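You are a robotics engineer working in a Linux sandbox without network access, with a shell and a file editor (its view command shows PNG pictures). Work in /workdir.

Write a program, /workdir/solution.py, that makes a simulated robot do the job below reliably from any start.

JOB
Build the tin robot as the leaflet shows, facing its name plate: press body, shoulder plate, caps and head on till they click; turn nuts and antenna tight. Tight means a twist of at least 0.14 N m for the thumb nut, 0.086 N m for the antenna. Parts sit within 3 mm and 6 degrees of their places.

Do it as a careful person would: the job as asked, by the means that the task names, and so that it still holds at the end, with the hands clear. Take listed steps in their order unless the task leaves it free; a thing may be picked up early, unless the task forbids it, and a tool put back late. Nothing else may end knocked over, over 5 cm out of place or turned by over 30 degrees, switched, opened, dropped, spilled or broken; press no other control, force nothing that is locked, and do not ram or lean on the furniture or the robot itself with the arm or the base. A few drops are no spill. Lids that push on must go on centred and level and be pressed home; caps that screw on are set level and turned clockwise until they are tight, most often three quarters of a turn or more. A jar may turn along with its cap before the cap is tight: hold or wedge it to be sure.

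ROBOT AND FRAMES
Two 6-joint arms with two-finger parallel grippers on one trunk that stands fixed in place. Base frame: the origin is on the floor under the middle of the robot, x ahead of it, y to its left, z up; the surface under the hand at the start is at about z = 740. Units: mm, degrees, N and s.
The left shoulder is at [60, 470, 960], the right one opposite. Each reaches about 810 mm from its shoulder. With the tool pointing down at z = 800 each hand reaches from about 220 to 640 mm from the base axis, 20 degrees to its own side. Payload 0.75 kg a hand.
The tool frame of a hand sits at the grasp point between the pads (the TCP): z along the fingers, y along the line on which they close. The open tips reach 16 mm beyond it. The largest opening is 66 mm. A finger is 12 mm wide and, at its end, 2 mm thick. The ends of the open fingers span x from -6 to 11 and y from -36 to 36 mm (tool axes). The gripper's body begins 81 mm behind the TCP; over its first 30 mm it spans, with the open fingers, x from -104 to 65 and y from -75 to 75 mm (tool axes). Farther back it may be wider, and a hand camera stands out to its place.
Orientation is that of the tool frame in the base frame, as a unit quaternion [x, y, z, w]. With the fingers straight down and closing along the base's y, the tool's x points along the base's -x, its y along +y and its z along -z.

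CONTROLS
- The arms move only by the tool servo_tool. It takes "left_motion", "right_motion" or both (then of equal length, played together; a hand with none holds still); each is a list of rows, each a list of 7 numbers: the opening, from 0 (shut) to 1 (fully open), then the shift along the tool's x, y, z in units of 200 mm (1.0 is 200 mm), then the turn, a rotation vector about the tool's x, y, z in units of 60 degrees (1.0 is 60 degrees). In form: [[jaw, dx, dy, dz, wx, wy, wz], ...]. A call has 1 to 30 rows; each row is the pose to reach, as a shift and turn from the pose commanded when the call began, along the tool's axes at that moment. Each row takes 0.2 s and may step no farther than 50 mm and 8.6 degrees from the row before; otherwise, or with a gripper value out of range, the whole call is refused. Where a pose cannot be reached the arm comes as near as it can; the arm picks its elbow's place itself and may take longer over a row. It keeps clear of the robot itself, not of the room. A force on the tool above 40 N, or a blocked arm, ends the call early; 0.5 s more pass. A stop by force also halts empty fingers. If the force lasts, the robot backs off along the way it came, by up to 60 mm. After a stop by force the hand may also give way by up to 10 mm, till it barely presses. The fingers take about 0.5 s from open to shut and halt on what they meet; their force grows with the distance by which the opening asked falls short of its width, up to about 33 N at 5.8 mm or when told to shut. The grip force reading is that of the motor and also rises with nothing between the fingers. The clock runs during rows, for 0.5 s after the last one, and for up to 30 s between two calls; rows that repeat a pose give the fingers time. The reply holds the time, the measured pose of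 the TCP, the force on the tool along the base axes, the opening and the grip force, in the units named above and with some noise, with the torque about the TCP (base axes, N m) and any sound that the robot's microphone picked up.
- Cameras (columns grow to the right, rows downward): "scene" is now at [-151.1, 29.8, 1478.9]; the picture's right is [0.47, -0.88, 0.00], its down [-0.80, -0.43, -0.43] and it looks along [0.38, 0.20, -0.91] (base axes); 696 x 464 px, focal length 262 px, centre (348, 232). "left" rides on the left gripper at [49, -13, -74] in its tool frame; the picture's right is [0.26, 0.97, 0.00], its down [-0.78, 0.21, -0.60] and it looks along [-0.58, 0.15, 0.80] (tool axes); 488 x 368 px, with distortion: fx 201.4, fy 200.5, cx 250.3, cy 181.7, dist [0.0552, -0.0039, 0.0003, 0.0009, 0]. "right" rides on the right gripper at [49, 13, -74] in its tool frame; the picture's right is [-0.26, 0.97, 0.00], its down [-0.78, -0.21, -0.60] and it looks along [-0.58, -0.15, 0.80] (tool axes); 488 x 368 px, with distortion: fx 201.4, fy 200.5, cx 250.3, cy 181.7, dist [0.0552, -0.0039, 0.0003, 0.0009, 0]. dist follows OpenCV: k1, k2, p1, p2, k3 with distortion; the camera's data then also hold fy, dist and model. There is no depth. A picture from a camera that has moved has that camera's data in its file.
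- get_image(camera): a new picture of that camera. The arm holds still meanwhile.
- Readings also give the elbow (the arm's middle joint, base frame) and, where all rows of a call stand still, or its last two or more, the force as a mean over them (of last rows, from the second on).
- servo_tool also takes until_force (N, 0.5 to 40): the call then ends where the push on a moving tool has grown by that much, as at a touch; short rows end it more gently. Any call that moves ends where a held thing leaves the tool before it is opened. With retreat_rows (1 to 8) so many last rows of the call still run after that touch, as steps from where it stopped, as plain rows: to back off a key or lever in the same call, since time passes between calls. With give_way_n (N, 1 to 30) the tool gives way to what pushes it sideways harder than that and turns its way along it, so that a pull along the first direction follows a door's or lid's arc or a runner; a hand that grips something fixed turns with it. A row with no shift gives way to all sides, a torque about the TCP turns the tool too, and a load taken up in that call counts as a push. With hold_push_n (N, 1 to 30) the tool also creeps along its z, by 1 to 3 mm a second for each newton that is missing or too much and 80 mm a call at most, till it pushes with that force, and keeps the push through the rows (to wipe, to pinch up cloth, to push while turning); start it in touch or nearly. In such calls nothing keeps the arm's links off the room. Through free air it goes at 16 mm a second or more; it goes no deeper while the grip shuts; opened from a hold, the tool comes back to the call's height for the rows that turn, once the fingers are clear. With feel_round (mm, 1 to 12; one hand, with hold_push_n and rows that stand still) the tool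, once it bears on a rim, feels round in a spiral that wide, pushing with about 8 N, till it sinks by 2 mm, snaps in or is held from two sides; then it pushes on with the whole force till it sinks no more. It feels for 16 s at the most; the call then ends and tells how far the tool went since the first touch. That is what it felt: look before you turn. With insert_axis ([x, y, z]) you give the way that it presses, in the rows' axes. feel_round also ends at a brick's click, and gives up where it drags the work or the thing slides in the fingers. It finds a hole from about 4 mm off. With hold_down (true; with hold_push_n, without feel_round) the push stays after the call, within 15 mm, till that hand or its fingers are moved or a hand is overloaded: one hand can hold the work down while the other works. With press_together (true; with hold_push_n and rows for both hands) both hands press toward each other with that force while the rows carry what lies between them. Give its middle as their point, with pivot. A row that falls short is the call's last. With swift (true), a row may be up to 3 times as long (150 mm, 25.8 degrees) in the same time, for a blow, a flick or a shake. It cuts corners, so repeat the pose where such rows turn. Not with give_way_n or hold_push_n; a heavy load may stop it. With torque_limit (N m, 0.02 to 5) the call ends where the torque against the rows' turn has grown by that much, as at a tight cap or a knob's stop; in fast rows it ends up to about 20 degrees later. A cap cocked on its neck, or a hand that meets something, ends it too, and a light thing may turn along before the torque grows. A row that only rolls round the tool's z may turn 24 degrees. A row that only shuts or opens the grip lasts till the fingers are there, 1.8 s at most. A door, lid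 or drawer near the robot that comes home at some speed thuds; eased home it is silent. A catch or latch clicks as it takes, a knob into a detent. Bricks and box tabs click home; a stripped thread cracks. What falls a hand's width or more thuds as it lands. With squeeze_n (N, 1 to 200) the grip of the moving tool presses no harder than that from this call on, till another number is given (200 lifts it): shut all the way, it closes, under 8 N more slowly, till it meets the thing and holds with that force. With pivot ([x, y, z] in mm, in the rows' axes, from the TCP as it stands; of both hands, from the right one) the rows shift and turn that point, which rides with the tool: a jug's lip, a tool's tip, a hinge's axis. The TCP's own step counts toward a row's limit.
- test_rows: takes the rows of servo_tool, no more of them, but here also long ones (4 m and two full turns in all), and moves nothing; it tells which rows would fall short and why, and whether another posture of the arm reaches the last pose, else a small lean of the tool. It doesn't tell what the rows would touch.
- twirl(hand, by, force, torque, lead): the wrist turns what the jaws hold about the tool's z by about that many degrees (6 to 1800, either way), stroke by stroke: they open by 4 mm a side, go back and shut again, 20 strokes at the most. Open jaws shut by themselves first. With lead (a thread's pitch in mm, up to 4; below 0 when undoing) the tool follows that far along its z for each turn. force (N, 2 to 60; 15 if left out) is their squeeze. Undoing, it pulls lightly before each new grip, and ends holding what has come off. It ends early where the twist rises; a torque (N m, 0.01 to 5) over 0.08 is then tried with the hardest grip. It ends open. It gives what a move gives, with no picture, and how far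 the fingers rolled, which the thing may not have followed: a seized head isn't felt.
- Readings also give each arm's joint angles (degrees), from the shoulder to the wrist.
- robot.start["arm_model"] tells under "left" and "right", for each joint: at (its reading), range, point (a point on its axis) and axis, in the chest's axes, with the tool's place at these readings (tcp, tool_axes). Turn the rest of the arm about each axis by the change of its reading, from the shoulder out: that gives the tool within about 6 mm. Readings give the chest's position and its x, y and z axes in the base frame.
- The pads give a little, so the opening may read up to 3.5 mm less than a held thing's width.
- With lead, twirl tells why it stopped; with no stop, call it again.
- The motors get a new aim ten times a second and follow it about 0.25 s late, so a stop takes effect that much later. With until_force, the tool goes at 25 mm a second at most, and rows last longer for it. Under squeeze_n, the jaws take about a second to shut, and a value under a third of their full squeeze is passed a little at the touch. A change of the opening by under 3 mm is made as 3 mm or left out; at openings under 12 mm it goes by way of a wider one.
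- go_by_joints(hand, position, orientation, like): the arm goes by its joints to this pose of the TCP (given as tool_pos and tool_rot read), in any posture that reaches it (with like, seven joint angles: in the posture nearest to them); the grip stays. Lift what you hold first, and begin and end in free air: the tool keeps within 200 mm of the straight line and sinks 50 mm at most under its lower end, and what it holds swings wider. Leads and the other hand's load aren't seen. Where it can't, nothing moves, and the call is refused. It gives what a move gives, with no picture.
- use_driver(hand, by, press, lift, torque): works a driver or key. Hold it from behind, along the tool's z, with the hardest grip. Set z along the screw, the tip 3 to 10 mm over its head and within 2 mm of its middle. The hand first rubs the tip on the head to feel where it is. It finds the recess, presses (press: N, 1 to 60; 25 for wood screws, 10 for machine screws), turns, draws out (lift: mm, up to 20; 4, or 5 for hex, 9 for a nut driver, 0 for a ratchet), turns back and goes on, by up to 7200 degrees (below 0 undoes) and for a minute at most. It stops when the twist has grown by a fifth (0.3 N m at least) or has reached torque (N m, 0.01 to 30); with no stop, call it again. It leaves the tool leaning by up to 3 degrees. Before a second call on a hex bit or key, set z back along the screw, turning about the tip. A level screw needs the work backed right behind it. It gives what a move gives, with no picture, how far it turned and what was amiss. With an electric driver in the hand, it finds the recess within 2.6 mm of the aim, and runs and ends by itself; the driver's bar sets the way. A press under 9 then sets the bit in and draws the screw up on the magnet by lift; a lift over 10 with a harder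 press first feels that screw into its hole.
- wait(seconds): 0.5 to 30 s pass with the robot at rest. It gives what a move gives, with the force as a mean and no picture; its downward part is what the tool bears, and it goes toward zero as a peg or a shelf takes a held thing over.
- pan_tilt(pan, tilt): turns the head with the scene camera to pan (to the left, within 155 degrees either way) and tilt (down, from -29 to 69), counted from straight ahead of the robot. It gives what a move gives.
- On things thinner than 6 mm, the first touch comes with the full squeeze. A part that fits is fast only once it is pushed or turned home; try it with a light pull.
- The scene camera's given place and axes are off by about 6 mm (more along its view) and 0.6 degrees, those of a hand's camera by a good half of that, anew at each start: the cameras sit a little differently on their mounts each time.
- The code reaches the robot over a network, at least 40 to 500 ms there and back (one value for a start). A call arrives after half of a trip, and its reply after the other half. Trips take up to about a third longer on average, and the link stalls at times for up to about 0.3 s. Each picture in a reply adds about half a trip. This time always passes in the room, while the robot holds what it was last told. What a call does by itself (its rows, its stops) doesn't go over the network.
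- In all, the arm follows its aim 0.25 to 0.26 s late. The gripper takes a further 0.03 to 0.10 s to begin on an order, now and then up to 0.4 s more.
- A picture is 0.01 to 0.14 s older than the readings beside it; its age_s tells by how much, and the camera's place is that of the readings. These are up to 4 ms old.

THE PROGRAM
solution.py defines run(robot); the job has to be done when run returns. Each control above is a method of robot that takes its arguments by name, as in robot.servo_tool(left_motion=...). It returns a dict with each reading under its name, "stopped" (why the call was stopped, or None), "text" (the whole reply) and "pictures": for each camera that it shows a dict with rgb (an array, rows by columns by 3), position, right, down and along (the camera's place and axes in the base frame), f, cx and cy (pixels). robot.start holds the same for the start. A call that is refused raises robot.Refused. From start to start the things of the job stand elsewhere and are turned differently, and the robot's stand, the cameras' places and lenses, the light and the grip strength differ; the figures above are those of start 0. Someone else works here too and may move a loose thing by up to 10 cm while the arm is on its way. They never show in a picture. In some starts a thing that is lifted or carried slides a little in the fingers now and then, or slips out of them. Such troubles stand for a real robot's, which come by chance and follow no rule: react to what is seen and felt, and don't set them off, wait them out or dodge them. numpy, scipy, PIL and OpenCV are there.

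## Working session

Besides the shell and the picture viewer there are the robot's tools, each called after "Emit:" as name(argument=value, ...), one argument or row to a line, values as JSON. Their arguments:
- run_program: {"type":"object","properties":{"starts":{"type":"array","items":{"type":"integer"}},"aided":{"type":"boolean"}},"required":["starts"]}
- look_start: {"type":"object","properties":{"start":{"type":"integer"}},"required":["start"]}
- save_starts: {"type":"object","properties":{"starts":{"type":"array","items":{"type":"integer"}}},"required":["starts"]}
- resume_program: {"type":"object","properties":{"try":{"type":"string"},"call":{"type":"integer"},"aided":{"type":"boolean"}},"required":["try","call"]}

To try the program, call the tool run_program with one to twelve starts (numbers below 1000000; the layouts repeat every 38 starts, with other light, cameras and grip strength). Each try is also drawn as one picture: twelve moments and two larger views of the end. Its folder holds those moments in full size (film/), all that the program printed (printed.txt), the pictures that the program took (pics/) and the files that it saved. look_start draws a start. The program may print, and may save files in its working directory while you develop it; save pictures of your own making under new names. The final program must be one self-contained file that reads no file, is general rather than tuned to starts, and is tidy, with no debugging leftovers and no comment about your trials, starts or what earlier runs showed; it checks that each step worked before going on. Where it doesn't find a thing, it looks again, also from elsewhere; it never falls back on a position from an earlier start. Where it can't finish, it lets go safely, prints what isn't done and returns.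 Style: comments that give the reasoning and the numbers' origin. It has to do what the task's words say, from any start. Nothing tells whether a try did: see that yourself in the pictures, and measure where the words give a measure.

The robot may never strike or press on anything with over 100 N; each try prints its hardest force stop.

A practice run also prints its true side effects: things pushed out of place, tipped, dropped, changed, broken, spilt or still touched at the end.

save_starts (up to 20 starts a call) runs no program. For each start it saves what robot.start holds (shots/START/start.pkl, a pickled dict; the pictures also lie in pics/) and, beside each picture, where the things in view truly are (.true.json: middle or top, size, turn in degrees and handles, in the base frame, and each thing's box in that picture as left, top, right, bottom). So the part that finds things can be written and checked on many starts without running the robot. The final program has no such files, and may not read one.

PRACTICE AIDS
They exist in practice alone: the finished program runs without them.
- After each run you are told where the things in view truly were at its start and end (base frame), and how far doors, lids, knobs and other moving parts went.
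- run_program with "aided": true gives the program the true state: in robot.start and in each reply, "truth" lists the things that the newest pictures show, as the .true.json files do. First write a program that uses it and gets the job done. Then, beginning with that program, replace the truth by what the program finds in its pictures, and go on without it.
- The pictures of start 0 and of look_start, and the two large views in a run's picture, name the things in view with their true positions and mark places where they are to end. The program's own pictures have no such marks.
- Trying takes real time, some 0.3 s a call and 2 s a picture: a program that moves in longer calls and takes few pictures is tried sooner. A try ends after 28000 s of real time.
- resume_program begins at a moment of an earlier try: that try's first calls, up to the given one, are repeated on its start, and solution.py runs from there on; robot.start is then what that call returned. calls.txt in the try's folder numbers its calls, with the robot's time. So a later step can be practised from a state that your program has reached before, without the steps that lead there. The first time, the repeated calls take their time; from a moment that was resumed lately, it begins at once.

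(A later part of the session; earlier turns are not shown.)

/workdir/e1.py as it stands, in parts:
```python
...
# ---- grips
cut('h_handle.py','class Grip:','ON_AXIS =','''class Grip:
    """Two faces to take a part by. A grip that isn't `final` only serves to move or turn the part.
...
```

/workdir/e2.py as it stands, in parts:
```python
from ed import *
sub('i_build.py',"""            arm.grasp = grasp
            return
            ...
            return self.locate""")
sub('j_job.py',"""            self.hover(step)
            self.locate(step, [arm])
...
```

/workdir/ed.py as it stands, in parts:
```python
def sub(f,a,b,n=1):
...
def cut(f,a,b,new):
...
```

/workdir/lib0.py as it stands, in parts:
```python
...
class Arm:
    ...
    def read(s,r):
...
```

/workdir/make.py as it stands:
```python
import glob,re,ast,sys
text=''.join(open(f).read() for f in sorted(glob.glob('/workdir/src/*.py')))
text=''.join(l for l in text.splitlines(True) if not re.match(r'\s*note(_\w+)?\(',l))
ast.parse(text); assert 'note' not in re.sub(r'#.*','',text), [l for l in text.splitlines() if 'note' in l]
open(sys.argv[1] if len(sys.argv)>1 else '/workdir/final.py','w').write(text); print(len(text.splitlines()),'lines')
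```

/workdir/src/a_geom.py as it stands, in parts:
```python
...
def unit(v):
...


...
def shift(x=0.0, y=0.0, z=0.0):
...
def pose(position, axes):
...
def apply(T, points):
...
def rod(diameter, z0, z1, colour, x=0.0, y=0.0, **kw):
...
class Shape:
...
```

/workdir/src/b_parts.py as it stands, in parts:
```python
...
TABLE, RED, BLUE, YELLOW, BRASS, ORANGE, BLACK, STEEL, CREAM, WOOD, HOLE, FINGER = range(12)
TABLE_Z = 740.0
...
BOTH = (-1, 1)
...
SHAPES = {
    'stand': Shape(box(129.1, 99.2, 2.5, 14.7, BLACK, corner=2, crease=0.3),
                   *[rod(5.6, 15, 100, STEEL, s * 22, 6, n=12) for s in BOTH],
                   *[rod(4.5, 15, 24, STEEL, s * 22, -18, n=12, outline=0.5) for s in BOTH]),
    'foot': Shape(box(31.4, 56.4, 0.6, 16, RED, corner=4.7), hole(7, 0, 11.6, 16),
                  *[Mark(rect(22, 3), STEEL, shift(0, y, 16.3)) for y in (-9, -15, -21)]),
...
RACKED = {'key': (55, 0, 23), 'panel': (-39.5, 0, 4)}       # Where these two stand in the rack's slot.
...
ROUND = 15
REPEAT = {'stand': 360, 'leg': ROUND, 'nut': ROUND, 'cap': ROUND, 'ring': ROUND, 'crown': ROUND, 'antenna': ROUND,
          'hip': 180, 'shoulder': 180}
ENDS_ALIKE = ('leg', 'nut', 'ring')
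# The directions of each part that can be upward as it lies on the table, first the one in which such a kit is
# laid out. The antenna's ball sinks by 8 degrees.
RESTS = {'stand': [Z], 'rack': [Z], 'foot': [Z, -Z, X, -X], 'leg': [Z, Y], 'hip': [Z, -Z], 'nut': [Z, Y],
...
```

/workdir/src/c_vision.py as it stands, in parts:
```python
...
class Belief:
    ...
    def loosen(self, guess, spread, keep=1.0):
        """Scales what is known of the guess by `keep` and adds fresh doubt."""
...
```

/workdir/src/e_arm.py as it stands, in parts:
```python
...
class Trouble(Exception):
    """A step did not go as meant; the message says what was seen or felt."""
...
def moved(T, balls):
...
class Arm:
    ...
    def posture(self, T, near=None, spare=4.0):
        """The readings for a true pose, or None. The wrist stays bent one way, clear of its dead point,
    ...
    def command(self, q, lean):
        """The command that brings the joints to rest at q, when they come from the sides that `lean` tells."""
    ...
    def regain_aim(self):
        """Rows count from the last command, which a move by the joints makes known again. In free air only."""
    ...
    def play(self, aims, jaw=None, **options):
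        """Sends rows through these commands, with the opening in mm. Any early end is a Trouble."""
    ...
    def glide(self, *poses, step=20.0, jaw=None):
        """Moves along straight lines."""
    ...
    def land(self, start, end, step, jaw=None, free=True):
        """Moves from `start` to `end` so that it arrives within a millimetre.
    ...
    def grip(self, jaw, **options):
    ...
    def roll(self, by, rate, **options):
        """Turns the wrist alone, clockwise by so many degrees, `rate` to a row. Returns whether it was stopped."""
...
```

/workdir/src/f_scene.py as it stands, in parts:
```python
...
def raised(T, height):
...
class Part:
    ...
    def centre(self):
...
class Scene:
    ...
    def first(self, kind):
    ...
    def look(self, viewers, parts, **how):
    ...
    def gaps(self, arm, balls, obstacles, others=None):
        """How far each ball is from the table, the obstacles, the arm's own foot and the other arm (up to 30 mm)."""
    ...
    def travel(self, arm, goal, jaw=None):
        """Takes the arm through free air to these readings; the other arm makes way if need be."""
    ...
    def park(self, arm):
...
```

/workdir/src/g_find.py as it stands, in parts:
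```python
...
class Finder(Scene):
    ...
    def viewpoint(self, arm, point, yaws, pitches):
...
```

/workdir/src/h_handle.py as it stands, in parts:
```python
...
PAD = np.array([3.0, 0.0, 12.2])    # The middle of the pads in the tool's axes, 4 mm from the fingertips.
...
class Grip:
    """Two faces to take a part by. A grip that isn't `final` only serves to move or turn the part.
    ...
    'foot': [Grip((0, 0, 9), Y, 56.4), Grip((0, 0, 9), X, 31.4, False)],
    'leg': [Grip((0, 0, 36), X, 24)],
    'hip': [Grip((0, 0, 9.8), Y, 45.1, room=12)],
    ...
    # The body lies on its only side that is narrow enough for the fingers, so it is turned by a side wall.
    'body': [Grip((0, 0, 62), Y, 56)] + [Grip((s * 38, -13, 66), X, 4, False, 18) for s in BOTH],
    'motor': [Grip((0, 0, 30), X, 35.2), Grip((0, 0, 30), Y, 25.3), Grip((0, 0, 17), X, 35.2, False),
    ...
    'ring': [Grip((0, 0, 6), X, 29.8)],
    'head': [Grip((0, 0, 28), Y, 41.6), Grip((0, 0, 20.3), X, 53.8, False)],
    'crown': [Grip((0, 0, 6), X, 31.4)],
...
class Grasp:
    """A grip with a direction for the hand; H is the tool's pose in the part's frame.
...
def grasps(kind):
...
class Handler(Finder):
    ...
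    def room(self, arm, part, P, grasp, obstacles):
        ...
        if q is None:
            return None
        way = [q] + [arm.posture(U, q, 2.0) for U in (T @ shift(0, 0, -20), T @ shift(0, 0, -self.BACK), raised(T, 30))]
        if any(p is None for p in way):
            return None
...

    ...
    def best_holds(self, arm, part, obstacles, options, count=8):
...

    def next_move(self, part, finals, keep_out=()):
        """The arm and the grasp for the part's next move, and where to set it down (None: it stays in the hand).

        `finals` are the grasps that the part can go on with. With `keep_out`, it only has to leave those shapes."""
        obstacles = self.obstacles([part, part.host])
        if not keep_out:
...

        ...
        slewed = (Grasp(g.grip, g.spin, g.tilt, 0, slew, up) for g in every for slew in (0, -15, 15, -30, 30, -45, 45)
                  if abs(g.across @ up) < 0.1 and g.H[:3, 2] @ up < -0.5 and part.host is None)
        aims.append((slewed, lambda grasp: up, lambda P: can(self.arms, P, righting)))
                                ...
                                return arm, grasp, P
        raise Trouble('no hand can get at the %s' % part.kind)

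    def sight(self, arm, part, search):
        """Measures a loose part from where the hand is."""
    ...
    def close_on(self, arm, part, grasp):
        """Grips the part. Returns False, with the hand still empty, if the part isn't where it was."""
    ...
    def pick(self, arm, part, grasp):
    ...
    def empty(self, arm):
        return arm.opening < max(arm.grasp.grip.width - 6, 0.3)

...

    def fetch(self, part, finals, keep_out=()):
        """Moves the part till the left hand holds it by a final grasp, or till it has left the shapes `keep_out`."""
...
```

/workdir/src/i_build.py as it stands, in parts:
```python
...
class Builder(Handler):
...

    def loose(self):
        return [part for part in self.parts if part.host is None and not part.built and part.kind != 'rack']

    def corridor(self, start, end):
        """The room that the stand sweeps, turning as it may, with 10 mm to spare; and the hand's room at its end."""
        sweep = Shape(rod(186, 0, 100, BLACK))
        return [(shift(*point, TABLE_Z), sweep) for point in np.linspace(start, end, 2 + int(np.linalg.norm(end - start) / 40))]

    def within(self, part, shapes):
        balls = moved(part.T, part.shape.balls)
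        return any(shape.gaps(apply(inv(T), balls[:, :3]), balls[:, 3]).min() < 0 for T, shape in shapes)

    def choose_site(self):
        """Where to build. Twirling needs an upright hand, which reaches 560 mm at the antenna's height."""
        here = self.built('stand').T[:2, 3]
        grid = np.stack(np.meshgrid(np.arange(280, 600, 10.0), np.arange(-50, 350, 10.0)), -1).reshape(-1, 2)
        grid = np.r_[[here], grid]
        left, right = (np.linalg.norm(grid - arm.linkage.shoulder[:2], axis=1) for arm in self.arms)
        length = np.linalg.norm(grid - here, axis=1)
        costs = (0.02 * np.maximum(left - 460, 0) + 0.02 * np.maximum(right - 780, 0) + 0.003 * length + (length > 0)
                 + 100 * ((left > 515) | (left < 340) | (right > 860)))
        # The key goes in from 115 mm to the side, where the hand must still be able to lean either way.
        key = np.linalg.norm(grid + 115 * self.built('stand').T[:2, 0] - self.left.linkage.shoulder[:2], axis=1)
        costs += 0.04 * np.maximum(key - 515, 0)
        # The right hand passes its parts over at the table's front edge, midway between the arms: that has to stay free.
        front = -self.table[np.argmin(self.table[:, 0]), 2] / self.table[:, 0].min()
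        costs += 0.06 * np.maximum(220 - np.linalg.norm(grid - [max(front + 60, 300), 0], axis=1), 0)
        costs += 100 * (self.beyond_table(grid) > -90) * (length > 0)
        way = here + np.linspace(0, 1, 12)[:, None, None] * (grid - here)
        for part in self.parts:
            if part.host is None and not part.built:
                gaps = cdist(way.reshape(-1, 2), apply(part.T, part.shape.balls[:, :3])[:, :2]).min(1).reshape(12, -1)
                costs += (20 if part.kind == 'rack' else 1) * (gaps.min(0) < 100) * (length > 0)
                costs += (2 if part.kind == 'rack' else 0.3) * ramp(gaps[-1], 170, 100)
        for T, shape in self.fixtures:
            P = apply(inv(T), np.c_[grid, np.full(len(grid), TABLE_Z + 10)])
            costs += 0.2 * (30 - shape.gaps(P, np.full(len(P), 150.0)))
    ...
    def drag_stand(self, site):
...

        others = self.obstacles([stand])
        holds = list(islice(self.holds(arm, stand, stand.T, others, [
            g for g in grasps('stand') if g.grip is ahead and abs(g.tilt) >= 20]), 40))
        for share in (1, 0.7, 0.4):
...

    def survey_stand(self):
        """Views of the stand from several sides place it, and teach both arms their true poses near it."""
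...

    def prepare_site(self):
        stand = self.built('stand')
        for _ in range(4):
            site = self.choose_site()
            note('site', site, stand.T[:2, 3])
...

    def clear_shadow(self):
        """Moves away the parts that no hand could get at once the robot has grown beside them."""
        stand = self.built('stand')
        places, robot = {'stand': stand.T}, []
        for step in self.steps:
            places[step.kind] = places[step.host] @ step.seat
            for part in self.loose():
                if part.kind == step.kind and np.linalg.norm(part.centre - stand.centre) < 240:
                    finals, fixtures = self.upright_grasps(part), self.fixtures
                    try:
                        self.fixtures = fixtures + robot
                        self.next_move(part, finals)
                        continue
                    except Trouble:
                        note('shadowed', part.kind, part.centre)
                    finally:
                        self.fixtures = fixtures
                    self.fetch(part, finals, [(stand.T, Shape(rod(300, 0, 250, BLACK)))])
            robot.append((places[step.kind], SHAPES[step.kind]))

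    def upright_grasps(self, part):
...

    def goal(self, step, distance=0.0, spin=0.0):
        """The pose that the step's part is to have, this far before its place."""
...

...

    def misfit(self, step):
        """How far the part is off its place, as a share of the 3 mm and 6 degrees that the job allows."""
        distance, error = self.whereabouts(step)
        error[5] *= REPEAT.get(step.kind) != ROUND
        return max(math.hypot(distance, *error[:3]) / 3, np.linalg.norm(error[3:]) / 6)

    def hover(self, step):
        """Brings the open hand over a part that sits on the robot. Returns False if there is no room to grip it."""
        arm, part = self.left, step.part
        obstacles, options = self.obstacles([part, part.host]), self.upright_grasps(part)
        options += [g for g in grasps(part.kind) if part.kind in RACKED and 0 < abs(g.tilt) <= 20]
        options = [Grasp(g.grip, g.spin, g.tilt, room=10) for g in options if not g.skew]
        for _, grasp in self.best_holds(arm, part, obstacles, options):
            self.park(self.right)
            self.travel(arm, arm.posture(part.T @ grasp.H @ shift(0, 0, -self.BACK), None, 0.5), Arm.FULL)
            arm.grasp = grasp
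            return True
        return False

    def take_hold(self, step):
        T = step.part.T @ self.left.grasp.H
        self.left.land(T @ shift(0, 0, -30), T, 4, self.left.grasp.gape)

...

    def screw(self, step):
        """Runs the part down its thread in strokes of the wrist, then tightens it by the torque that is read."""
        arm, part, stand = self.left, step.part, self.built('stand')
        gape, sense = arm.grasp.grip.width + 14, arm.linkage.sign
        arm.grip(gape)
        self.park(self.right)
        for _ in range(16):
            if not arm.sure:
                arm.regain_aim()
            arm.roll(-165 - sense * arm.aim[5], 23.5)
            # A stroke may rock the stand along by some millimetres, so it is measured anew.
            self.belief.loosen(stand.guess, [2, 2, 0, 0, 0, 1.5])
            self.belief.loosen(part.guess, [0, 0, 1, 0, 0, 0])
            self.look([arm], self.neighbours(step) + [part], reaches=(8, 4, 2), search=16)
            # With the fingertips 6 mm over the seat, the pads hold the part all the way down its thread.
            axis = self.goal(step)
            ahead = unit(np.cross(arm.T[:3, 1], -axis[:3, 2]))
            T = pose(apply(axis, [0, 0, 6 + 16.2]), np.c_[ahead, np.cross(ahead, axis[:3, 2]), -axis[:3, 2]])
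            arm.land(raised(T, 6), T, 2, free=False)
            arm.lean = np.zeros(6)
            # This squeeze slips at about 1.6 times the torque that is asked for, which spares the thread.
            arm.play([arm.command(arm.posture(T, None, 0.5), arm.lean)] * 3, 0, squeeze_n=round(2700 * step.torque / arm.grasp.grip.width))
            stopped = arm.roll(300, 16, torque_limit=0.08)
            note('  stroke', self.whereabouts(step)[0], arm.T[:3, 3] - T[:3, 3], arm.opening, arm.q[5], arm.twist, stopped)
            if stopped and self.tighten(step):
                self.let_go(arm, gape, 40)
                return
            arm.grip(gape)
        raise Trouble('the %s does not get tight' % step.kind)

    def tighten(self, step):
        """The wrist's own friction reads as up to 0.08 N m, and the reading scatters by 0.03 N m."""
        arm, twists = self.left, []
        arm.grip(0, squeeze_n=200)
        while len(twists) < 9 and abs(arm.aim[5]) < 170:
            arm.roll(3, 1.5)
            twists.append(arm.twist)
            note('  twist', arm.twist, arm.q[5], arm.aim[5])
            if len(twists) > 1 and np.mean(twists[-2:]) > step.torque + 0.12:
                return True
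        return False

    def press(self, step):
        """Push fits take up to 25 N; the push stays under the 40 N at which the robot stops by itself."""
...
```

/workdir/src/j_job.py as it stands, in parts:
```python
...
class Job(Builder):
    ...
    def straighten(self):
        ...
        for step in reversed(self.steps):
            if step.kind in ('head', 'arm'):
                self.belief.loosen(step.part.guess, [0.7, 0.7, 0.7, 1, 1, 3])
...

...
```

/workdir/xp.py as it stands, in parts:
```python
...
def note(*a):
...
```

View /workdir/v/a.png

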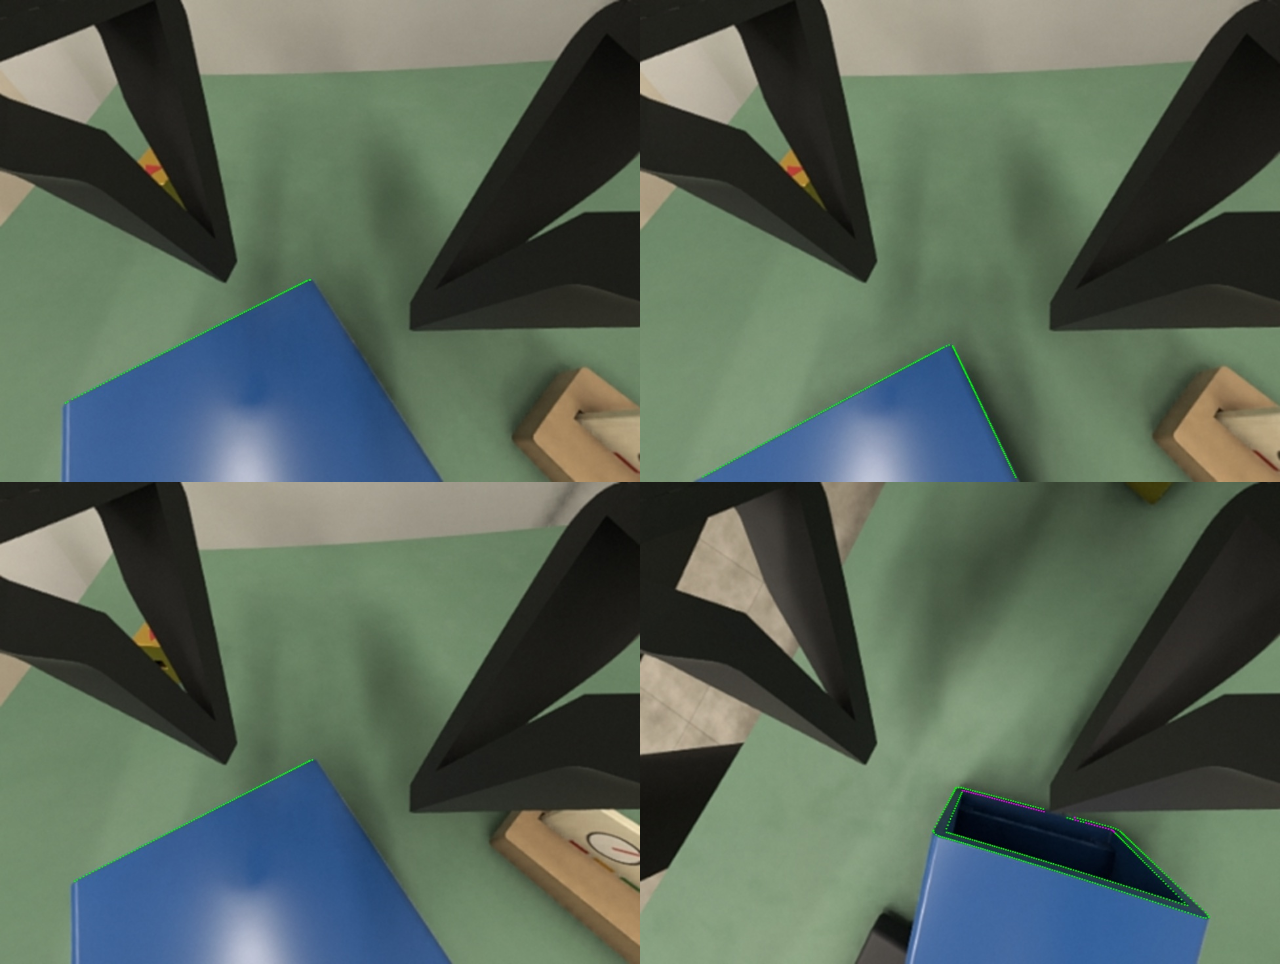

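```bash
cd /workdir; cat > t7.py <<'E'
from xp import *
G.quiet=True
sc=load('054_start5/ck_415.pkl')
b=sc.first('body'); print(b.centre,b.T[:3,2],[(p.kind,p.centre.round()) for p in sc.parts if np.linalg.norm(p.centre-b.centre)<230 and p is not b and p.host is None])
for g in grasps('body'):
    T=b.T@g.H
    if T[2,2]<-.55 and g.tilt%10==0: print(g.grip.centre,g.spin,g.tilt,why(sc,sc.left,b,g))
E
python t7.py
```

```text
[399.95 376.1  767.91] [-0.43  0.9   0.  ] [('stand', array([400., 216., 791.])), ('motor', array([327., 529., 757.])), ('rack', array([560., 323., 753.]))]
[-38. -13.  66.] 0 -140 low 9.4 self -14.7 hip 1.3 fix 30.0 tab 19.0
[-38. -13.  66.] 0 -130 low 9.6 self -15.6 fix 30.0 tab 24.5
[-38. -13.  66.] 0 -120 low 10.0 self -11.1 fix 30.0 tab 27.9
[-38. -13.  66.] 0 -110 low 10.5 self -7.9 fix 30.0 tab 30.9
[-38. -13.  66.] 0 -100 low 11.2 self -7.7 fix 30.0 tab 33.1
[-38. -13.  66.] 0 -90 low 12.0 self -6.3 fix 30.0 tab 34.7
[-38. -13.  66.] 0 -80 low 11.4 self -7.1 fix 30.0 tab 32.8
[-38. -13.  66.] 0 -70 low 11.0 self -6.7 fix 30.0 tab 30.2
[-38. -13.  66.] 0 -60 low 10.6 self -1.5 fix 30.0 tab 26.9
[-38. -13.  66.] 0 -50 low 10.4 self 0.2 motor -7.1 fix 30.0 tab 21.2
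[-38. -13.  66.] 0 -40 low 10.3 self -0.0 motor -18.8 fix 30.0 tab -4.3
[-38. -13.  66.] 180 40 low 9.4 self -0.3 fix 30.0 tab 19.6
[-38. -13.  66.] 180 50 low 9.6 self -0.6 fix 30.0 tab 24.6
[-38. -13.  66.] 180 60 low 10.0 self -4.7 fix 30.0 tab 28.0
[-38. -13.  66.] 180 70 low 10.6 self -7.9 fix 30.0 tab 30.9
[-38. -13.  66.] 180 80 low 11.2 self -7.7 fix 30.0 tab 33.2
[-38. -13.  66.] 180 90 low 12.0 self -6.3 fix 30.0 tab 34.7
[-38. -13.  66.] 180 100 low 11.4 self -7.1 fix 30.0 tab 32.7
[-38. -13.  66.] 180 110 low 10.9 self -9.4 fix 30.0 tab 30.1
[-38. -13.  66.] 180 120 low 10.6 self -14.3 fix 30.0 tab 26.8
[-38. -13.  66.] 180 130 low 10.4 self -15.5 fix 30.0 tab 20.4
[-38. -13.  66.] 180 140 low 10.3 self -15.5 hip -4.1 fix 30.0 tab -5.2
[ 38. -13.  66.] 0 -140 low 9.4 self -14.7 stand -13.0 leg -14.7 hip -9.0 nut -10.7 fix 30.0 tab 19.0
[ 38. -13.  66.] 0 -130 low 9.6 self -15.6 stand 4.9 leg 0.7 hip -9.6 nut -1.9 fix 30.0 tab 24.5
[ 38. -13.  66.] 0 -120 low 10.0 self -11.1 fix 30.0 tab 27.9
[ 38. -13.  66.] 0 -110 low 10.5 self -7.9 fix 30.0 tab 30.9
[ 38. -13.  66.] 0 -100 low 11.2 self -7.7 fix 30.0 tab 33.1
[ 38. -13.  66.] 0 -90 low 12.0 self -6.3 fix 30.0 tab 34.7
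[ 38. -13.  66.] 0 -80 low 11.4 self -7.1 fix 30.0 tab 32.8
[ 38. -13.  66.] 0 -70 low 11.0 self -6.7 fix 30.0 tab 30.2
[ 38. -13.  66.] 0 -60 low 10.6 self -1.5 fix 30.0 tab 26.9
[ 38. -13.  66.] 0 -50 low 10.4 self 0.2 motor -5.1 fix 30.0 tab 21.2
[ 38. -13.  66.] 0 -40 low 10.3 self -0.0 motor -12.7 fix 30.0 tab -4.3
[ 38. -13.  66.] 180 40 ik
[ 38. -13.  66.] 180 50 low 9.7 self -0.6 fix 30.0 tab 24.6
[ 38. -13.  66.] 180 60 low 10.0 self -4.7 fix 30.0 tab 28.1
[ 38. -13.  66.] 180 70 low 10.6 self -7.9 fix 30.0 tab 31.0
[ 38. -13.  66.] 180 80 low 11.2 self -7.7 fix 30.0 tab 33.2
[ 38. -13.  66.] 180 90 low 12.0 self -6.3 fix 30.0 tab 34.7
[ 38. -13.  66.] 180 100 low 11.4 self -7.1 fix 30.0 tab 32.7
[ 38. -13.  66.] 180 110 low 11.0 self -9.4 stand -6.3 leg 0.5 hip -11.2 nut -7.1 fix 30.0 tab 30.1
[ 38. -13.  66.] 180 120 low 10.6 self -14.3 stand -17.5 leg -19.7 hip -27.9 nut -23.6 fix 30.0 tab 26.8
[ 38. -13.  66.] 180 130 low 10.4 self -15.5 stand -20.2 foot -12.2 leg -28.4 leg -8.1 hip -35.0 nut -5.5 nut -19.7 fix 30.0 tab 20.4
[ 38. -13.  66.] 180 140 low 10.3 self -15.5 stand -20.0 foot -35.9 foot -7.5 leg -27.1 leg -13.2 hip -29.7 nut -0.9 nut -16.5 fix 30.0 tab -5.2
```

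```bash
cd /workdir; cat > t7.py <<'E'
from xp import *
G.quiet=True
sc=load('054_start5/ck_415.pkl')
b=sc.first('body'); a=sc.left
for y,z,room in ((-13,66,18),(-14,66,18),(-15,66,18),(-14,67,18),(-12,66,18),(-13,66,16),(-13,6,18),(-15,6,18),(-16,7,18)):
    o=[]
    for spin,tilt in product((0,180),(40,45,50,55)):
        tt=tilt if z>30 else 180-tilt
        g=Grasp(Grip((-38,y,z),X,4,False,room),spin,tt*(1 if spin else -1))
        f=FINGER_BALLS+[0,g.gape/2,0,0]; B=np.r_[f,f*[1,-1,1,1],PALM_BALLS]; B=np.concatenate([moved(g.H@shift(0,0,-d),B) for d in (0,20,45)])
        gp=b.shape.gaps(B[:,:3],B[:,3]); W=moved(b.T,B); o.append('%d/%d %.1f@%d t%.0f'%(spin,tilt,gp.min(),B[gp.argmin(),1],(W[:,2]-W[:,3]-740).min()))
    print(y,z,room,' | '.join(o))
E
python t7.py
```

```text
-13 66 18 0/40 -0.0@-17 t-4 | 0/45 0.4@-17 t9 | 0/50 0.2@-14 t9 | 0/55 -0.0@-15 t9 | 180/40 -0.3@-15 t8 | 180/45 -0.4@-15 t8 | 180/50 -0.6@-15 t9 | 180/55 -1.5@22 t9
-14 66 18 0/40 -0.4@-15 t-5 | 0/45 -0.6@-15 t8 | 0/50 -0.8@-15 t8 | 0/55 -1.0@-16 t8 | 180/40 -1.3@-16 t7 | 180/45 -1.4@-16 t7 | 180/50 -1.5@-16 t8 | 180/55 -1.5@21 t8
-15 66 18 0/40 -1.4@-16 t-6 | 0/45 -1.6@-16 t7 | 0/50 -1.8@-16 t7 | 0/55 -2.0@-17 t7 | 180/40 -2.0@-17 t6 | 180/45 -1.8@-17 t6 | 180/50 -1.5@-17 t7 | 180/55 -1.5@20 t7
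-14 67 18 0/40 -0.4@-15 t-5 | 0/45 -0.6@-15 t8 | 0/50 -0.8@-15 t8 | 0/55 -1.0@-16 t8 | 180/40 -1.0@-16 t7 | 180/45 -0.8@-16 t7 | 180/50 -0.5@-16 t8 | 180/55 -0.5@21 t8
-12 66 18 0/40 -0.0@-16 t-3 | 0/45 0.4@-16 t10 | 0/50 0.8@-16 t10 | 0/55 1.0@-14 t10 | 180/40 0.7@-17 t9 | 180/45 0.6@-14 t9 | 180/50 0.4@-14 t10 | 180/55 -1.5@23 t10
-13 66 16 0/40 -0.0@-17 t-4 | 0/45 0.4@-17 t9 | 0/50 0.2@-14 t9 | 0/55 -0.0@-15 t9 | 180/40 -0.3@-15 t8 | 180/45 -0.4@-15 t8 | 180/50 -0.6@-15 t9 | 180/55 -1.5@22 t9
-13 6 18 0/40 4.5@-18 t8 | 0/45 4.6@-18 t8 | 0/50 1.6@21 t8 | 0/55 -1.5@22 t9 | 180/40 5.4@-17 t-5 | 180/45 5.4@-17 t7 | 180/50 4.4@19 t9 | 180/55 1.5@20 t9
-15 6 18 0/40 2.5@-20 t6 | 0/45 2.6@-20 t6 | 0/50 1.6@19 t6 | 0/55 -1.5@20 t7 | 180/40 3.4@-19 t-7 | 180/45 3.4@-19 t5 | 180/50 3.4@-19 t7 | 180/55 1.5@18 t7
-16 7 18 0/40 1.5@-21 t5 | 0/45 1.6@-21 t5 | 0/50 0.6@18 t5 | 0/55 -2.5@19 t6 | 180/40 2.4@-20 t-8 | 180/45 2.4@-20 t5 | 180/50 2.4@-20 t6 | 180/55 0.5@17 t6
```

```bash
cd /workdir; python - <<'E'
from ed import *
H='h_handle.py'
sub(H,"""'body': [Grip((0, 0, 62), Y, 56)] + [Grip((s * 38, -13, 66), X, 4, False, 18) for s in BOTH],""",
"""'body': [Grip((0, 0, 62), Y, 56)] + [Grip((x, y, z), X, 4, False, 18) for y, z, x in product((-12, 12), (66, 6), (-38, 38))],""")
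sub(H,"""'leg': [Grip((0, 0, 36), X, 24)],""","""'leg': [Grip((0, 0, 36), X, 24), Grip((0, 0, 41), X, 24, False, pad=PAD + 1.5 * Z)],""")
sub(H,"""    'head': [Grip((0, 0, 28), Y, 41.6), Grip((0, 0, 20.3), X, 53.8, False)],""",
"""    # The pads have to cover the head's round ears, or they slide off them.
    'head': [Grip((0, 0, 28), Y, 41.6), Grip((0, 0, 20.3), X, 53.8, False, pad=PAD - 5 * Z)],""")
sub(H,"""if abs(g.across @ up) < 0.1 and g.H[:3, 2] @ up < -0.5 and part.host is None)""",
"""if abs(g.across @ up) < 0.1 and g.H[:3, 2] @ up < -0.5 and (g.grip.width > 5 or not slew) and part.host is None)""")
sub(H,"""        return arm.opening < max(arm.grasp.grip.width - 6, 0.3)""",
"""        width = arm.grasp.grip.width
        return arm.opening < max(min(width - 6, 0.7 * width), 0.3)""")
sub(H,"""    def next_move(self, part, finals, keep_out=()):
        \"\"\"The arm and the grasp for the part's next move, and where to set it down (None: it stays in the hand).

        `finals` are the grasps that the part can go on with. With `keep_out`, it only has to leave those shapes.\"\"\"
        obstacles = self.obstacles([part, part.host])""","""    def next_move(self, part, finals, keep_out=(), ignored=()):
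        \"\"\"The arm and the grasp for the part's next move, and where to set it down (None: it stays in the hand).

        `finals` are the grasps that the part can go on with. With `keep_out`, it only has to leave those shapes.
        Returns None if no move gains anything.\"\"\"
        obstacles = self.obstacles([part, part.host, *ignored])""")
sub(H,"""        raise Trouble('no hand can get at the %s' % part.kind)

    def sight""","""        return None

    def sight""")
cut(H,"    def fetch(",None,'''    def loose(self):
        return [part for part in self.parts if part.host is None and not part.built and part.kind != 'rack']

    def upright_grasps(self, part):
        return [g for g in grasps(part.kind) if g.grip.final and not g.tilt]

    def make_room(self, part, finals, keep_out):
        """Moves away a loose neighbour that keeps the hands from the part. Returns False if there is none."""
        others = [other for other in self.loose() if other is not part]
        move = self.next_move(part, finals, keep_out, others)
        hands_room = [(shift(*part.centre[:2], TABLE_Z), Shape(rod(360, 0, 100, BLACK)))]
        for other in others if move else []:
            if not self.room(move[0], part, part.T, move[1], [(other.T, other.shape)]):
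                note('blocker', other.kind, other.centre)
                self.fetch(other, self.upright_grasps(other), [*keep_out, *hands_room], False)
                return True
        return False

    def fetch(self, part, finals, keep_out=(), may_clear=True):
        """Moves the part till the left hand holds it by a final grasp, or till it has left the shapes `keep_out`."""
        for _ in range(8):
            move = self.next_move(part, finals, keep_out)
            if move is None:
                if may_clear and self.make_room(part, finals, keep_out):
                    continue
                raise Trouble('no hand can get at the %s' % part.kind)
            arm, grasp, place = move
            note('move', part.kind, arm.side, grasp.grip.centre, grasp.spin, grasp.tilt, grasp.slew, part.centre, place is not None and place[:3, 3])
            if self.pick(arm, part, grasp):
                if place is None:
                    return
                self.set_down(arm, place)
                if keep_out:
                    return
        raise Trouble('the %s could not be brought to hand' % part.kind)
''')
I='i_build.py'
cut(I,"    def loose(self):","    def corridor","")
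cut(I,"    def clear_shadow(self):","    def goal(",'''    def clear_shadow(self):
        """Moves away the parts that no hand could get at once the robot has grown beside them."""
        stand, fixtures = self.built('stand'), self.fixtures
        places, robot = {'stand': stand.T}, []
        for step in self.steps:
            places[step.kind] = places[step.host] @ step.seat
            for part in self.loose():
                if part.kind == step.kind and np.linalg.norm(part.centre - stand.centre) < 240:
                    finals, others = self.upright_grasps(part), self.loose()
                    try:
                        self.fixtures = fixtures + robot
                        shadowed = self.next_move(part, finals, (), others) is None
                    finally:
                        self.fixtures = fixtures
                    if shadowed:
                        note('shadowed', part.kind, part.centre)
                        self.fetch(part, finals, [(stand.T, Shape(rod(300, 0, 250, BLACK)))])
            robot.append((places[step.kind], SHAPES[step.kind]))

''')
cut(I,"        others = self.obstacles([stand])","    def survey_stand",'''        def aslant(grasp):
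            return abs(np.cross(stand.T[:3, :3] @ grasp.across, unit(way))[2])

        others = self.obstacles([stand])
        holds = list(islice(self.holds(arm, stand, stand.T, others, [
            g for g in grasps('stand') if g.grip is ahead and abs(g.tilt) >= 20]), 120))
        holds.sort(key=lambda hold: hold[0] - 0.8 * min(abs(hold[1].tilt), 30) + 60 * aslant(hold[1]))
        for share, (_, grasp) in product((1, 0.7, 0.4), holds):
            # A pull along the pads makes the rod creep out of them within some 110 mm; a pull across them doesn't.
            pull = way * min(share, 80 / (aslant(grasp) * np.linalg.norm(way) + 1))
            if all(self.room(arm, stand, shift(*(pull * t)) @ stand.T, grasp, others) for t in (1, 0.5)):
                note('drag', pull, grasp.spin, grasp.tilt, aslant(grasp))
                if self.close_on(arm, stand, grasp):
                    start = arm.T
                    arm.glide(shift(*pull) @ start, step=10)
                    self.lay(stand, shift(*((arm.T - start)[:3, 3] * [1, 1, 0])) @ stand.T, 8, 15)
                    arm.grip(grasp.gape)
                    arm.glide(arm.T @ shift(0, 0, -self.BACK), raised(arm.T @ shift(0, 0, -self.BACK), 45))
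                    self.travel(arm, self.viewpoint(arm, stand.centre, (0, 25, -25), (0, 12, 25)), Arm.FULL)
                    self.sight(arm, stand, 24)
                return
        raise Trouble('the left hand can not get at the stand')

''')
sub(I,"""if g.grip is ahead""","""if g.grip is ahead""")
sub(I,"""        for _ in range(4):
            site = self.choose_site()""","""        for _ in range(6):
            site = self.choose_site()""")
# squaring
cut(I,"    def misfit(self, step):","    def take_hold",'''    def misfit(self, step):
        """How far the part is off its place, as a share of the 3 mm and 6 degrees that the job allows.

        The head's and the arms' play adds to that of the plate and the hip under them, so it counts for more."""
        distance, error = self.whereabouts(step)
        error[5] *= 1.4 if step.kind in SWINGING else REPEAT.get(step.kind) != ROUND
        return max(math.hypot(distance, *error[:3]) / 3, np.linalg.norm(error[3:]) / 6)

    def hover(self, step):
        """Brings the open hand over a part that sits on the robot. Returns False if there is no room to grip it."""
        arm, part = self.left, step.part
        steepest = 50 if step.kind in SWINGING else 20 * (step.kind in RACKED)
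        options = [Grasp(g.grip, g.spin, g.tilt, room=10) for g in grasps(part.kind)
                   if abs(g.tilt) <= steepest and not g.skew and (g.grip.final or step.kind == 'arm')]
        for _, grasp in self.best_holds(arm, part, self.obstacles([part, part.host]), options):
            self.park(self.right)
            self.travel(arm, arm.posture(part.T @ grasp.H @ shift(0, 0, -self.BACK), None, 0.5), Arm.FULL)
            arm.grasp = grasp
            return True
        return False

''')
sub('b_parts.py' if 'ENDS_ALIKE =' in open('src/b_parts.py').read() else 'a_geom.py',"ENDS_ALIKE = ('leg', 'nut', 'ring')\n","ENDS_ALIKE = ('leg', 'nut', 'ring')\nSWINGING = ('head', 'arm')      # Their square holes leave them some 5 degrees of play each way.\n")
sub('j_job.py',"if step.kind in ('head', 'arm'):","if step.kind in SWINGING:")
cut(I,"    def screw(self, step):","    def press(",'''    def screw(self, step):
        """Runs the part down its thread in strokes of the wrist, then tightens it by the torque that is read."""
        arm, part, stand = self.left, step.part, self.built('stand')
        width, sense, slipped = arm.grasp.grip.width, arm.linkage.sign, False
        arm.grip(width + 14)
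        self.park(self.right)
        for _ in range(18):
            if not arm.sure:
                arm.regain_aim()
            arm.roll(-165 - sense * arm.aim[5], 23.5)
            # A stroke may rock the stand along by some millimetres, so it is measured anew.
            self.belief.loosen(stand.guess, [2, 2, 0, 0, 0, 1.5])
            self.belief.loosen(part.guess, [0, 0, 1, 0, 0, 0])
            self.look([arm], self.neighbours(step) + [part], reaches=(8, 4, 2), search=16)
            # With the fingertips where its bottom began, the pads hold the part all the way down its thread.
            # The wrist's axis is near the pads' edge; if the part has slipped off there, it is taken by their middle.
            axis = self.goal(step)
            ahead = unit(np.cross(arm.T[:3, 1], -axis[:3, 2]))
            T = pose(apply(axis, [0, 0, step.stop + 16.2]), np.c_[ahead, np.cross(ahead, axis[:3, 2]), -axis[:3, 2]])
            T = T @ shift(-2.5 * slipped)
            arm.land(raised(T, 6), T, 2, free=False)
            arm.lean = np.zeros(6)
            # This squeeze holds twice the torque that ends a stroke, and slips before it harms the thread.
            arm.play([arm.command(arm.posture(T, None, 0.5), arm.lean)] * 3, 0, squeeze_n=round(380 / width))
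            # A stop comes 0.25 s late, so the strokes are slower on the last two turns.
            by, rate = (300, 16) if self.whereabouts(step)[0] > 1.8 else (270, 9)
            stopped = slipped or arm.roll(by, rate, torque_limit=0.08)
            note('  stroke', self.whereabouts(step)[0], arm.T[:3, 3] - T[:3, 3], arm.opening, arm.q[5], arm.twist, stopped)
            if stopped and self.tighten(step):
                self.let_go(arm, width + 14, 40)
                return
            slipped = arm.opening < width - 3.5
            arm.grip(width + 14)
        raise Trouble('the %s does not get tight' % step.kind)

    def tighten(self, step):
        """The wrist's own friction reads as up to 0.08 N m, and the reading scatters by 0.03 N m."""
        arm, twists = self.left, []
        least = arm.grasp.grip.width - 3.5
        if arm.opening > least:
            arm.grip(0, squeeze_n=200)
        while arm.opening > least:
            if len(twists) > 1 and np.mean(twists[-2:]) > step.torque + 0.12:
                return True
            if len(twists) == 9 or abs(arm.aim[5]) > 170:
                break
            arm.roll(3, 1.5)
            twists.append(arm.twist)
            note('  twist', arm.twist, arm.q[5], arm.aim[5], arm.opening)
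        return False

''')
E
grep -n "squeeze_n" src/*.py | cut -c1-120; python make.py; cat > t7.py <<'E'
from xp import *
G.quiet=True
sc=load('054_start1/ck_1102.pkl')
for step in sc.steps:
    if step.kind in SWINGING:
        part=step.part; a=sc.left
        options = [Grasp(g.grip, g.spin, g.tilt, room=10) for g in grasps(part.kind) if abs(g.tilt) <= 50 and not g.skew and (g.grip.final or step.kind == 'arm')]
        print(step.kind,[(int(c),g.grip.centre.tolist(),g.spin,g.tilt) for c,g in sc.best_holds(a,part,sc.obstacles([part,part.host]),options)])
sc=load('054_start5/ck_415.pkl'); b=sc.first('body'); t=time.time()
a,g,P=sc.next_move(b,sc.final_grasps(sc.steps[7])); print(g.grip.centre,g.spin,g.tilt,P[:3,3],P[2,2],time.time()-t)
E
python t7.py
```

```text
src/i_build.py:463:            arm.play([arm.command(arm.posture(T, None, 0.5), arm.lean)] * 3, 0, squeeze_n=round(380 /
src/i_build.py:480:            arm.grip(0, squeeze_n=200)
2694 lines
arm [(34, [0.0, -30.0, 8.0], 0, 20), (44, [0.0, -30.0, 8.0], 0, 10), (44, [0.0, -30.0, 8.0], 180, -20), (46, [0.0, -30.0, 8.0], 0, 30), (49, [0.0, -30.0, 8.0], 180, -30), (58, [0.0, -30.0, 8.0], 0, 40), (62, [0.0, -30.0, 8.0], 180, -40), (64, [0.0, -30.0, 8.0], 0, 45)]
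arm [(34, [0.0, -30.0, 8.0], 0, 20), (46, [0.0, -30.0, 8.0], 0, 30), (47, [0.0, -30.0, 8.0], 180, -20), (49, [0.0, -30.0, 8.0], 180, -30), (57, [0.0, -30.0, 8.0], 0, 40), (62, [0.0, -30.0, 8.0], 180, -40), (62, [0.0, -30.0, 8.0], 0, 45), (68, [0.0, -30.0, 8.0], 180, -45)]
head [(0, [0.0, 0.0, 28.0], 180, 0), (10, [0.0, 0.0, 28.0], 180, -10), (10, [0.0, 0.0, 28.0], 180, 10), (19, [0.0, 0.0, 28.0], 180, -20), (29, [0.0, 0.0, 28.0], 180, -30), (39, [0.0, 0.0, 28.0], 180, -40), (44, [0.0, 0.0, 28.0], 180, -45)]
[-38. -12.  66.] 180 50 [401.17 374.01 744.86] 0.9848077530103125 0.1491715908050537
```

```bash
cd /workdir; cat runs/054_start3/printed.txt | cut -c1-600 | tail -12; ls runs/054_start3/film | head -30 | tr '\n' ' '; ls runs/054_start3/pics | grep -c true
```

```text
The robot is built.
00_0s.png 01_77s.png 02_172s.png 03_334s.png 04_573s.png 05_776s.png 06_946s.png 07_1203s.png 08_1448s.png 09_1555s.png 10_1794s.png 11_1953s.png 0
```

Emit:
run_program(
  starts=[40,13,21,45],
  aided=true,
)

```text
start 40: the program ran to its end; ended at 2011 s after 759 calls; force stops 0; side effects: none; picture: runs/056_start40/film.png
truly, at the start (base frame, mm): robot stand middle [475.0, 29.0, 790.0], turned -95.0 degrees; robot foot middle [521.0, 264.0, 748.0], turned -156.0 degrees; robot leg middle [671.0, 47.0, 763.0], turned -9.0 degrees; robot foot middle [592.0, 347.0, 748.0], turned -48.0 degrees; robot leg middle [516.0, 180.0, 763.0], turned -92.0 degrees; hip plate middle [430.0, 351.0, 745.0], turned -161.0 degrees; spring motor middle [699.0, 303.0, 757.0], turned 168.0 degrees; chest panel middle [604.0, 251.0, 761.0], turned -82.0 degrees; winding key middle [615.0, 177.0, 763.0], turned -82.0 degrees; robot arm middle [568.0, -372.0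, 748.0], turned 58.0 degrees; robot arm middle [396.0, -356.0, 748.0], turned -167.0 degrees; neck ring middle [363.0, 76.0, 745.0], turned -170.0 degrees; crown disc middle [485.0, -180.0, 745.0], turned -145.0 degrees; thumb nut middle [605.0, -55.0, 747.0], turned -95.0 degrees; thumb nut middle [333.0, 11.0, 747.0], turned -154.0 degrees; robot body middle [598.0, 529.0, 768.0], turned 73.0 degrees
truly, at the end (base frame, mm): robot stand middle [371.0, 217.0, 790.0], turned -51.0 degrees; robot foot middle [353.0, 230.0, 764.0], turned -51.0 degrees; robot leg middle [493.0, 154.0, 751.0], turned 48.0 degrees; robot foot middle [380.0, 196.0, 764.0], turned -51.0 degrees; robot leg middle [361.0, 237.0, 795.0], turned -149.0 degrees; hip plate middle [430.0, 351.0, 745.0], turned -161.0 degrees; spring motor middle [699.0, 303.0, 757.0], turned 168.0 degrees; chest panel middle [604.0, 251.0, 761.0], turned -82.0 degrees; winding key middle [615.0, 177.0, 763.0], turned -82.0 degrees; robot arm middle [568.0, -372.0, 748.0], turned 58.0 degrees; robot arm middle [396.0, -356.0, 748.0], turned -167.0 degrees; neck ring middle [379.0, 419.0, 745.0], turned -113.0 degrees; crown disc middle [485.0, -180.0, 745.0], turned -145.0 degrees; thumb nut middle [605.0, -55.0, 747.0], turned -95.0 degrees; thumb nut middle [333.0, 11.0, 747.0], turned -154.0 degrees; robot body middle [598.0, 529.0, 768.0], turned 73.0 degrees
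Trouble: the left arm was stopped: stopped in row 7 (left hand): the held thing left the tool; the commanded pose is now the measured one.
Trouble: the leg was not found.
Trouble: the leg was not found.
Trouble: the leg was not found.
Trouble: the leg was not found.
Trouble: the leg was not found.
Trouble: the leg was not found.
Giving up, as it failed 7 times over. Not done: leg, hip, nut, nut, body, motor, key, panel, shoulder, arm, arm, cap, cap, ring, head, crown, antenna.

start 13: the program ran to its end; ended at 1466 s after 716 calls; force stops 0; side effects: none; picture: runs/056_start13/film.png
truly, at the start (base frame, mm): robot stand middle [455.0, -45.0, 790.0], turned 91.0 degrees; robot foot middle [330.0, 108.0, 748.0], turned -13.0 degrees; robot leg middle [616.0, 7.0, 763.0], turned 118.0 degrees; robot foot middle [457.0, 298.0, 748.0], turned -106.0 degrees; robot leg middle [450.0, 91.0, 763.0], turned 52.0 degrees; hip plate middle [346.0, 263.0, 745.0], turned 138.0 degrees; spring motor middle [442.0, 398.0, 757.0], turned -124.0 degrees; chest panel middle [554.0, 291.0, 761.0], turned -81.0 degrees; winding key middle [565.0, 218.0, 763.0], turned -81.0 degrees; robot arm middle [451.0, -481.0, 748.0], turned -44.0 degrees; robot arm middle [464.0, -243.0, 748.0], turned 19.0 degrees; neck ring middle [397.0, -282.0, 745.0], turned -180.0 degrees; crown disc middle [688.0, -158.0, 745.0], turned -32.0 degrees; thumb nut middle [606.0, -111.0, 747.0], turned 7.0 degrees; thumb nut middle [369.0, -59.0, 747.0], turned 150.0 degrees; robot body middle [574.0, 430.0, 768.0], turned -29.0 degrees
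truly, at the end (base frame, mm): robot stand middle [369.0, 206.0, 790.0], turned 84.0 degrees; robot foot middle [372.0, 184.0, 764.0], turned 84.0 degrees; robot foot middle [377.0, 227.0, 764.0], turned 84.0 degrees; hip plate middle [363.0, 207.0, 823.0], turned 84.0 degrees; spring motor middle [334.0, 90.0, 757.0], turned -139.0 degrees; chest panel middle [554.0, 291.0, 761.0], turned -81.0 degrees; winding key middle [565.0, 218.0, 763.0], turned -81.0 degrees; robot arm middle [451.0, -481.0, 748.0], turned -44.0 degrees; robot arm middle [464.0, -243.0, 748.0], turned 19.0 degrees; neck ring middle [397.0, -282.0, 745.0], turned -180.0 degrees; crown disc middle [688.0, -158.0, 745.0], turned -32.0 degrees; robot body middle [363.0, 207.0, 859.0], turned 83.0 degrees; shoulder plate middle [344.0, -185.0, 758.0], turned 0.0 degrees; shoulder cap middle [564.0, 12.0, 747.0], turned 131.0 degrees; shoulder cap middle [607.0, -153.0, 747.0], turned -163.0 degrees; robot head middle [460.0, -366.0, 761.0], turned -81.0 degrees
Trouble: the foot is not where it was.
Trouble: the motor does not go in.
Trouble: the motor does not go in.
Trouble: the motor does not go in.
Trouble: the left arm was stopped: left hand out of reach, approached as far as the arm can.
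Trouble: the right arm was stopped: right hand out of reach, approached as far as the arm can.
Trouble: the motor does not go in.
Trouble: the left arm was stopped: left hand out of reach, approached as far as the arm can.
Giving up, as it failed 7 times over. Not done: motor, key, panel, shoulder, arm, arm, cap, cap, ring, head, crown, antenna.

start 21: the program ran to its end; ended at 1356 s after 728 calls; force stops 0; side effects: none; picture: runs/056_start21/film.png
truly, at the start (base frame, mm): robot stand middle [514.0, 200.0, 790.0], turned -90.0 degrees; robot foot middle [566.0, 84.0, 748.0], turned -6.0 degrees; robot leg middle [317.0, 620.0, 763.0], turned -53.0 degrees; robot foot middle [408.0, 166.0, 748.0], turned 34.0 degrees; robot leg middle [304.0, 259.0, 763.0], turned 33.0 degrees; hip plate middle [491.0, 389.0, 745.0], turned -102.0 degrees; spring motor middle [399.0, 357.0, 757.0], turned 102.0 degrees; chest panel middle [644.0, 391.0, 761.0], turned -94.0 degrees; winding key middle [639.0, 317.0, 763.0], turned -94.0 degrees; robot arm middle [481.0, -275.0, 748.0], turned -167.0 degrees; robot arm middle [633.0, -14.0, 748.0], turned 168.0 degrees; neck ring middle [651.0, 85.0, 745.0], turned -113.0 degrees; crown disc middle [398.0, -202.0, 745.0], turned 121.0 degrees; thumb nut middle [508.0, 484.0, 747.0], turned 65.0 degrees; thumb nut middle [362.0, 279.0, 747.0], turned -97.0 degrees; robot body middle [501.0, 640.0, 768.0], turned -41.0 degrees
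truly, at the end (base frame, mm): robot stand middle [385.0, 238.0, 790.0], turned -17.0 degrees; robot foot middle [405.0, 225.0, 764.0], turned -17.0 degrees; robot leg middle [367.0, 250.0, 795.0], turned -69.0 degrees; robot foot middle [363.0, 238.0, 764.0], turned -17.0 degrees; hip plate middle [387.0, 243.0, 823.0], turned 163.0 degrees; chest panel middle [381.0, 223.0, 869.0], turned -17.0 degrees; robot arm middle [426.0, 196.0, 909.0], turned -17.0 degrees; robot arm middle [329.0, 226.0, 909.0], turned -18.0 degrees; neck ring middle [651.0, 85.0, 745.0], turned -113.0 degrees; crown disc middle [398.0, -202.0, 745.0], turned 121.0 degrees; robot body middle [387.0, 243.0, 859.0], turned -17.0 degrees; shoulder plate middle [387.0, 243.0, 907.0], turned -17.0 degrees; shoulder cap middle [339.0, 258.0, 925.0], turned -2.0 degrees; shoulder cap middle [436.0, 228.0, 925.0], turned 80.0 degrees; robot head middle [431.0, 8.0, 761.0], turned -177.0 degrees; antenna middle [512.0, 26.0, 747.0], turned -114.0 degrees
Trouble: no hand can get at the ring.
Trouble: no hand can get at the ring.
Trouble: no hand can get at the ring.
Trouble: no hand can get at the ring.
Trouble: no hand can get at the ring.
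Trouble: no hand can get at the ring.
Trouble: no hand can get at the ring.
Giving up, as it failed 7 times over. Not done: ring, head, crown, antenna.

start 45: the program ran to its end; ended at 1208 s after 633 calls; force stops 0; side effects: none; picture: runs/056_start45/film.png
truly, at the start (base frame, mm): robot stand middle [494.0, 29.0, 790.0], turned -95.0 degrees; robot foot middle [645.0, 115.0, 748.0], turned -168.0 degrees; robot leg middle [591.0, 556.0, 763.0], turned 84.0 degrees; robot foot middle [475.0, 275.0, 748.0], turned 143.0 degrees; robot leg middle [306.0, 232.0, 763.0], turned -13.0 degrees; hip plate middle [377.0, 465.0, 745.0], turned 167.0 degrees; spring motor middle [415.0, 152.0, 757.0], turned 80.0 degrees; chest panel middle [646.0, 368.0, 761.0], turned -97.0 degrees; winding key middle [638.0, 295.0, 763.0], turned -97.0 degrees; robot arm middle [618.0, -103.0, 748.0], turned 89.0 degrees; robot arm middle [539.0, -407.0, 748.0], turned 145.0 degrees; neck ring middle [332.0, 22.0, 745.0], turned 103.0 degrees; crown disc middle [499.0, -124.0, 745.0], turned -106.0 degrees; thumb nut middle [625.0, 37.0, 747.0], turned 141.0 degrees; thumb nut middle [502.0, 147.0, 747.0], turned 96.0 degrees; robot body middle [510.0, 410.0, 768.0], turned 3.0 degrees
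truly, at the end (base frame, mm): robot stand middle [362.0, 214.0, 790.0], turned -39.0 degrees; robot foot middle [375.0, 196.0, 764.0], turned -39.0 degrees; robot leg middle [383.0, 205.0, 795.0], turned -15.0 degrees; robot foot middle [342.0, 224.0, 764.0], turned -40.0 degrees; robot leg middle [349.0, 233.0, 795.0], turned -46.0 degrees; hip plate middle [366.0, 218.0, 823.0], turned 141.0 degrees; spring motor middle [397.0, 376.0, 753.0], turned 97.0 degrees; chest panel middle [646.0, 368.0, 761.0], turned -97.0 degrees; winding key middle [638.0, 295.0, 763.0], turned -97.0 degrees; robot arm middle [618.0, -103.0, 748.0], turned 89.0 degrees; robot arm middle [539.0, -407.0, 748.0], turned 145.0 degrees; neck ring middle [332.0, 22.0, 745.0], turned 103.0 degrees; crown disc middle [499.0, -124.0, 745.0], turned -106.0 degrees; robot body middle [366.0, 218.0, 859.0], turned -40.0 degrees; shoulder plate middle [407.0, -139.0, 758.0], turned -81.0 degrees; shoulder cap middle [615.0, -183.0, 747.0], turned -66.0 degrees
Trouble: the motor does not go in.
Trouble: the left arm was stopped: stopped in row 24 (left hand): the held thing left the tool; the commanded pose is now the measured one.
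Trouble: the motor is not where it was.
Trouble: the motor is not where it was.
Trouble: the motor is not where it was.
Trouble: the motor is not where it was.
Trouble: the fingers shut to 33.2 mm on the motor.
Giving up, as it failed 7 times over. Not done: motor, key, panel, shoulder, arm, arm, cap, cap, ring, head, crown, antenna.
```

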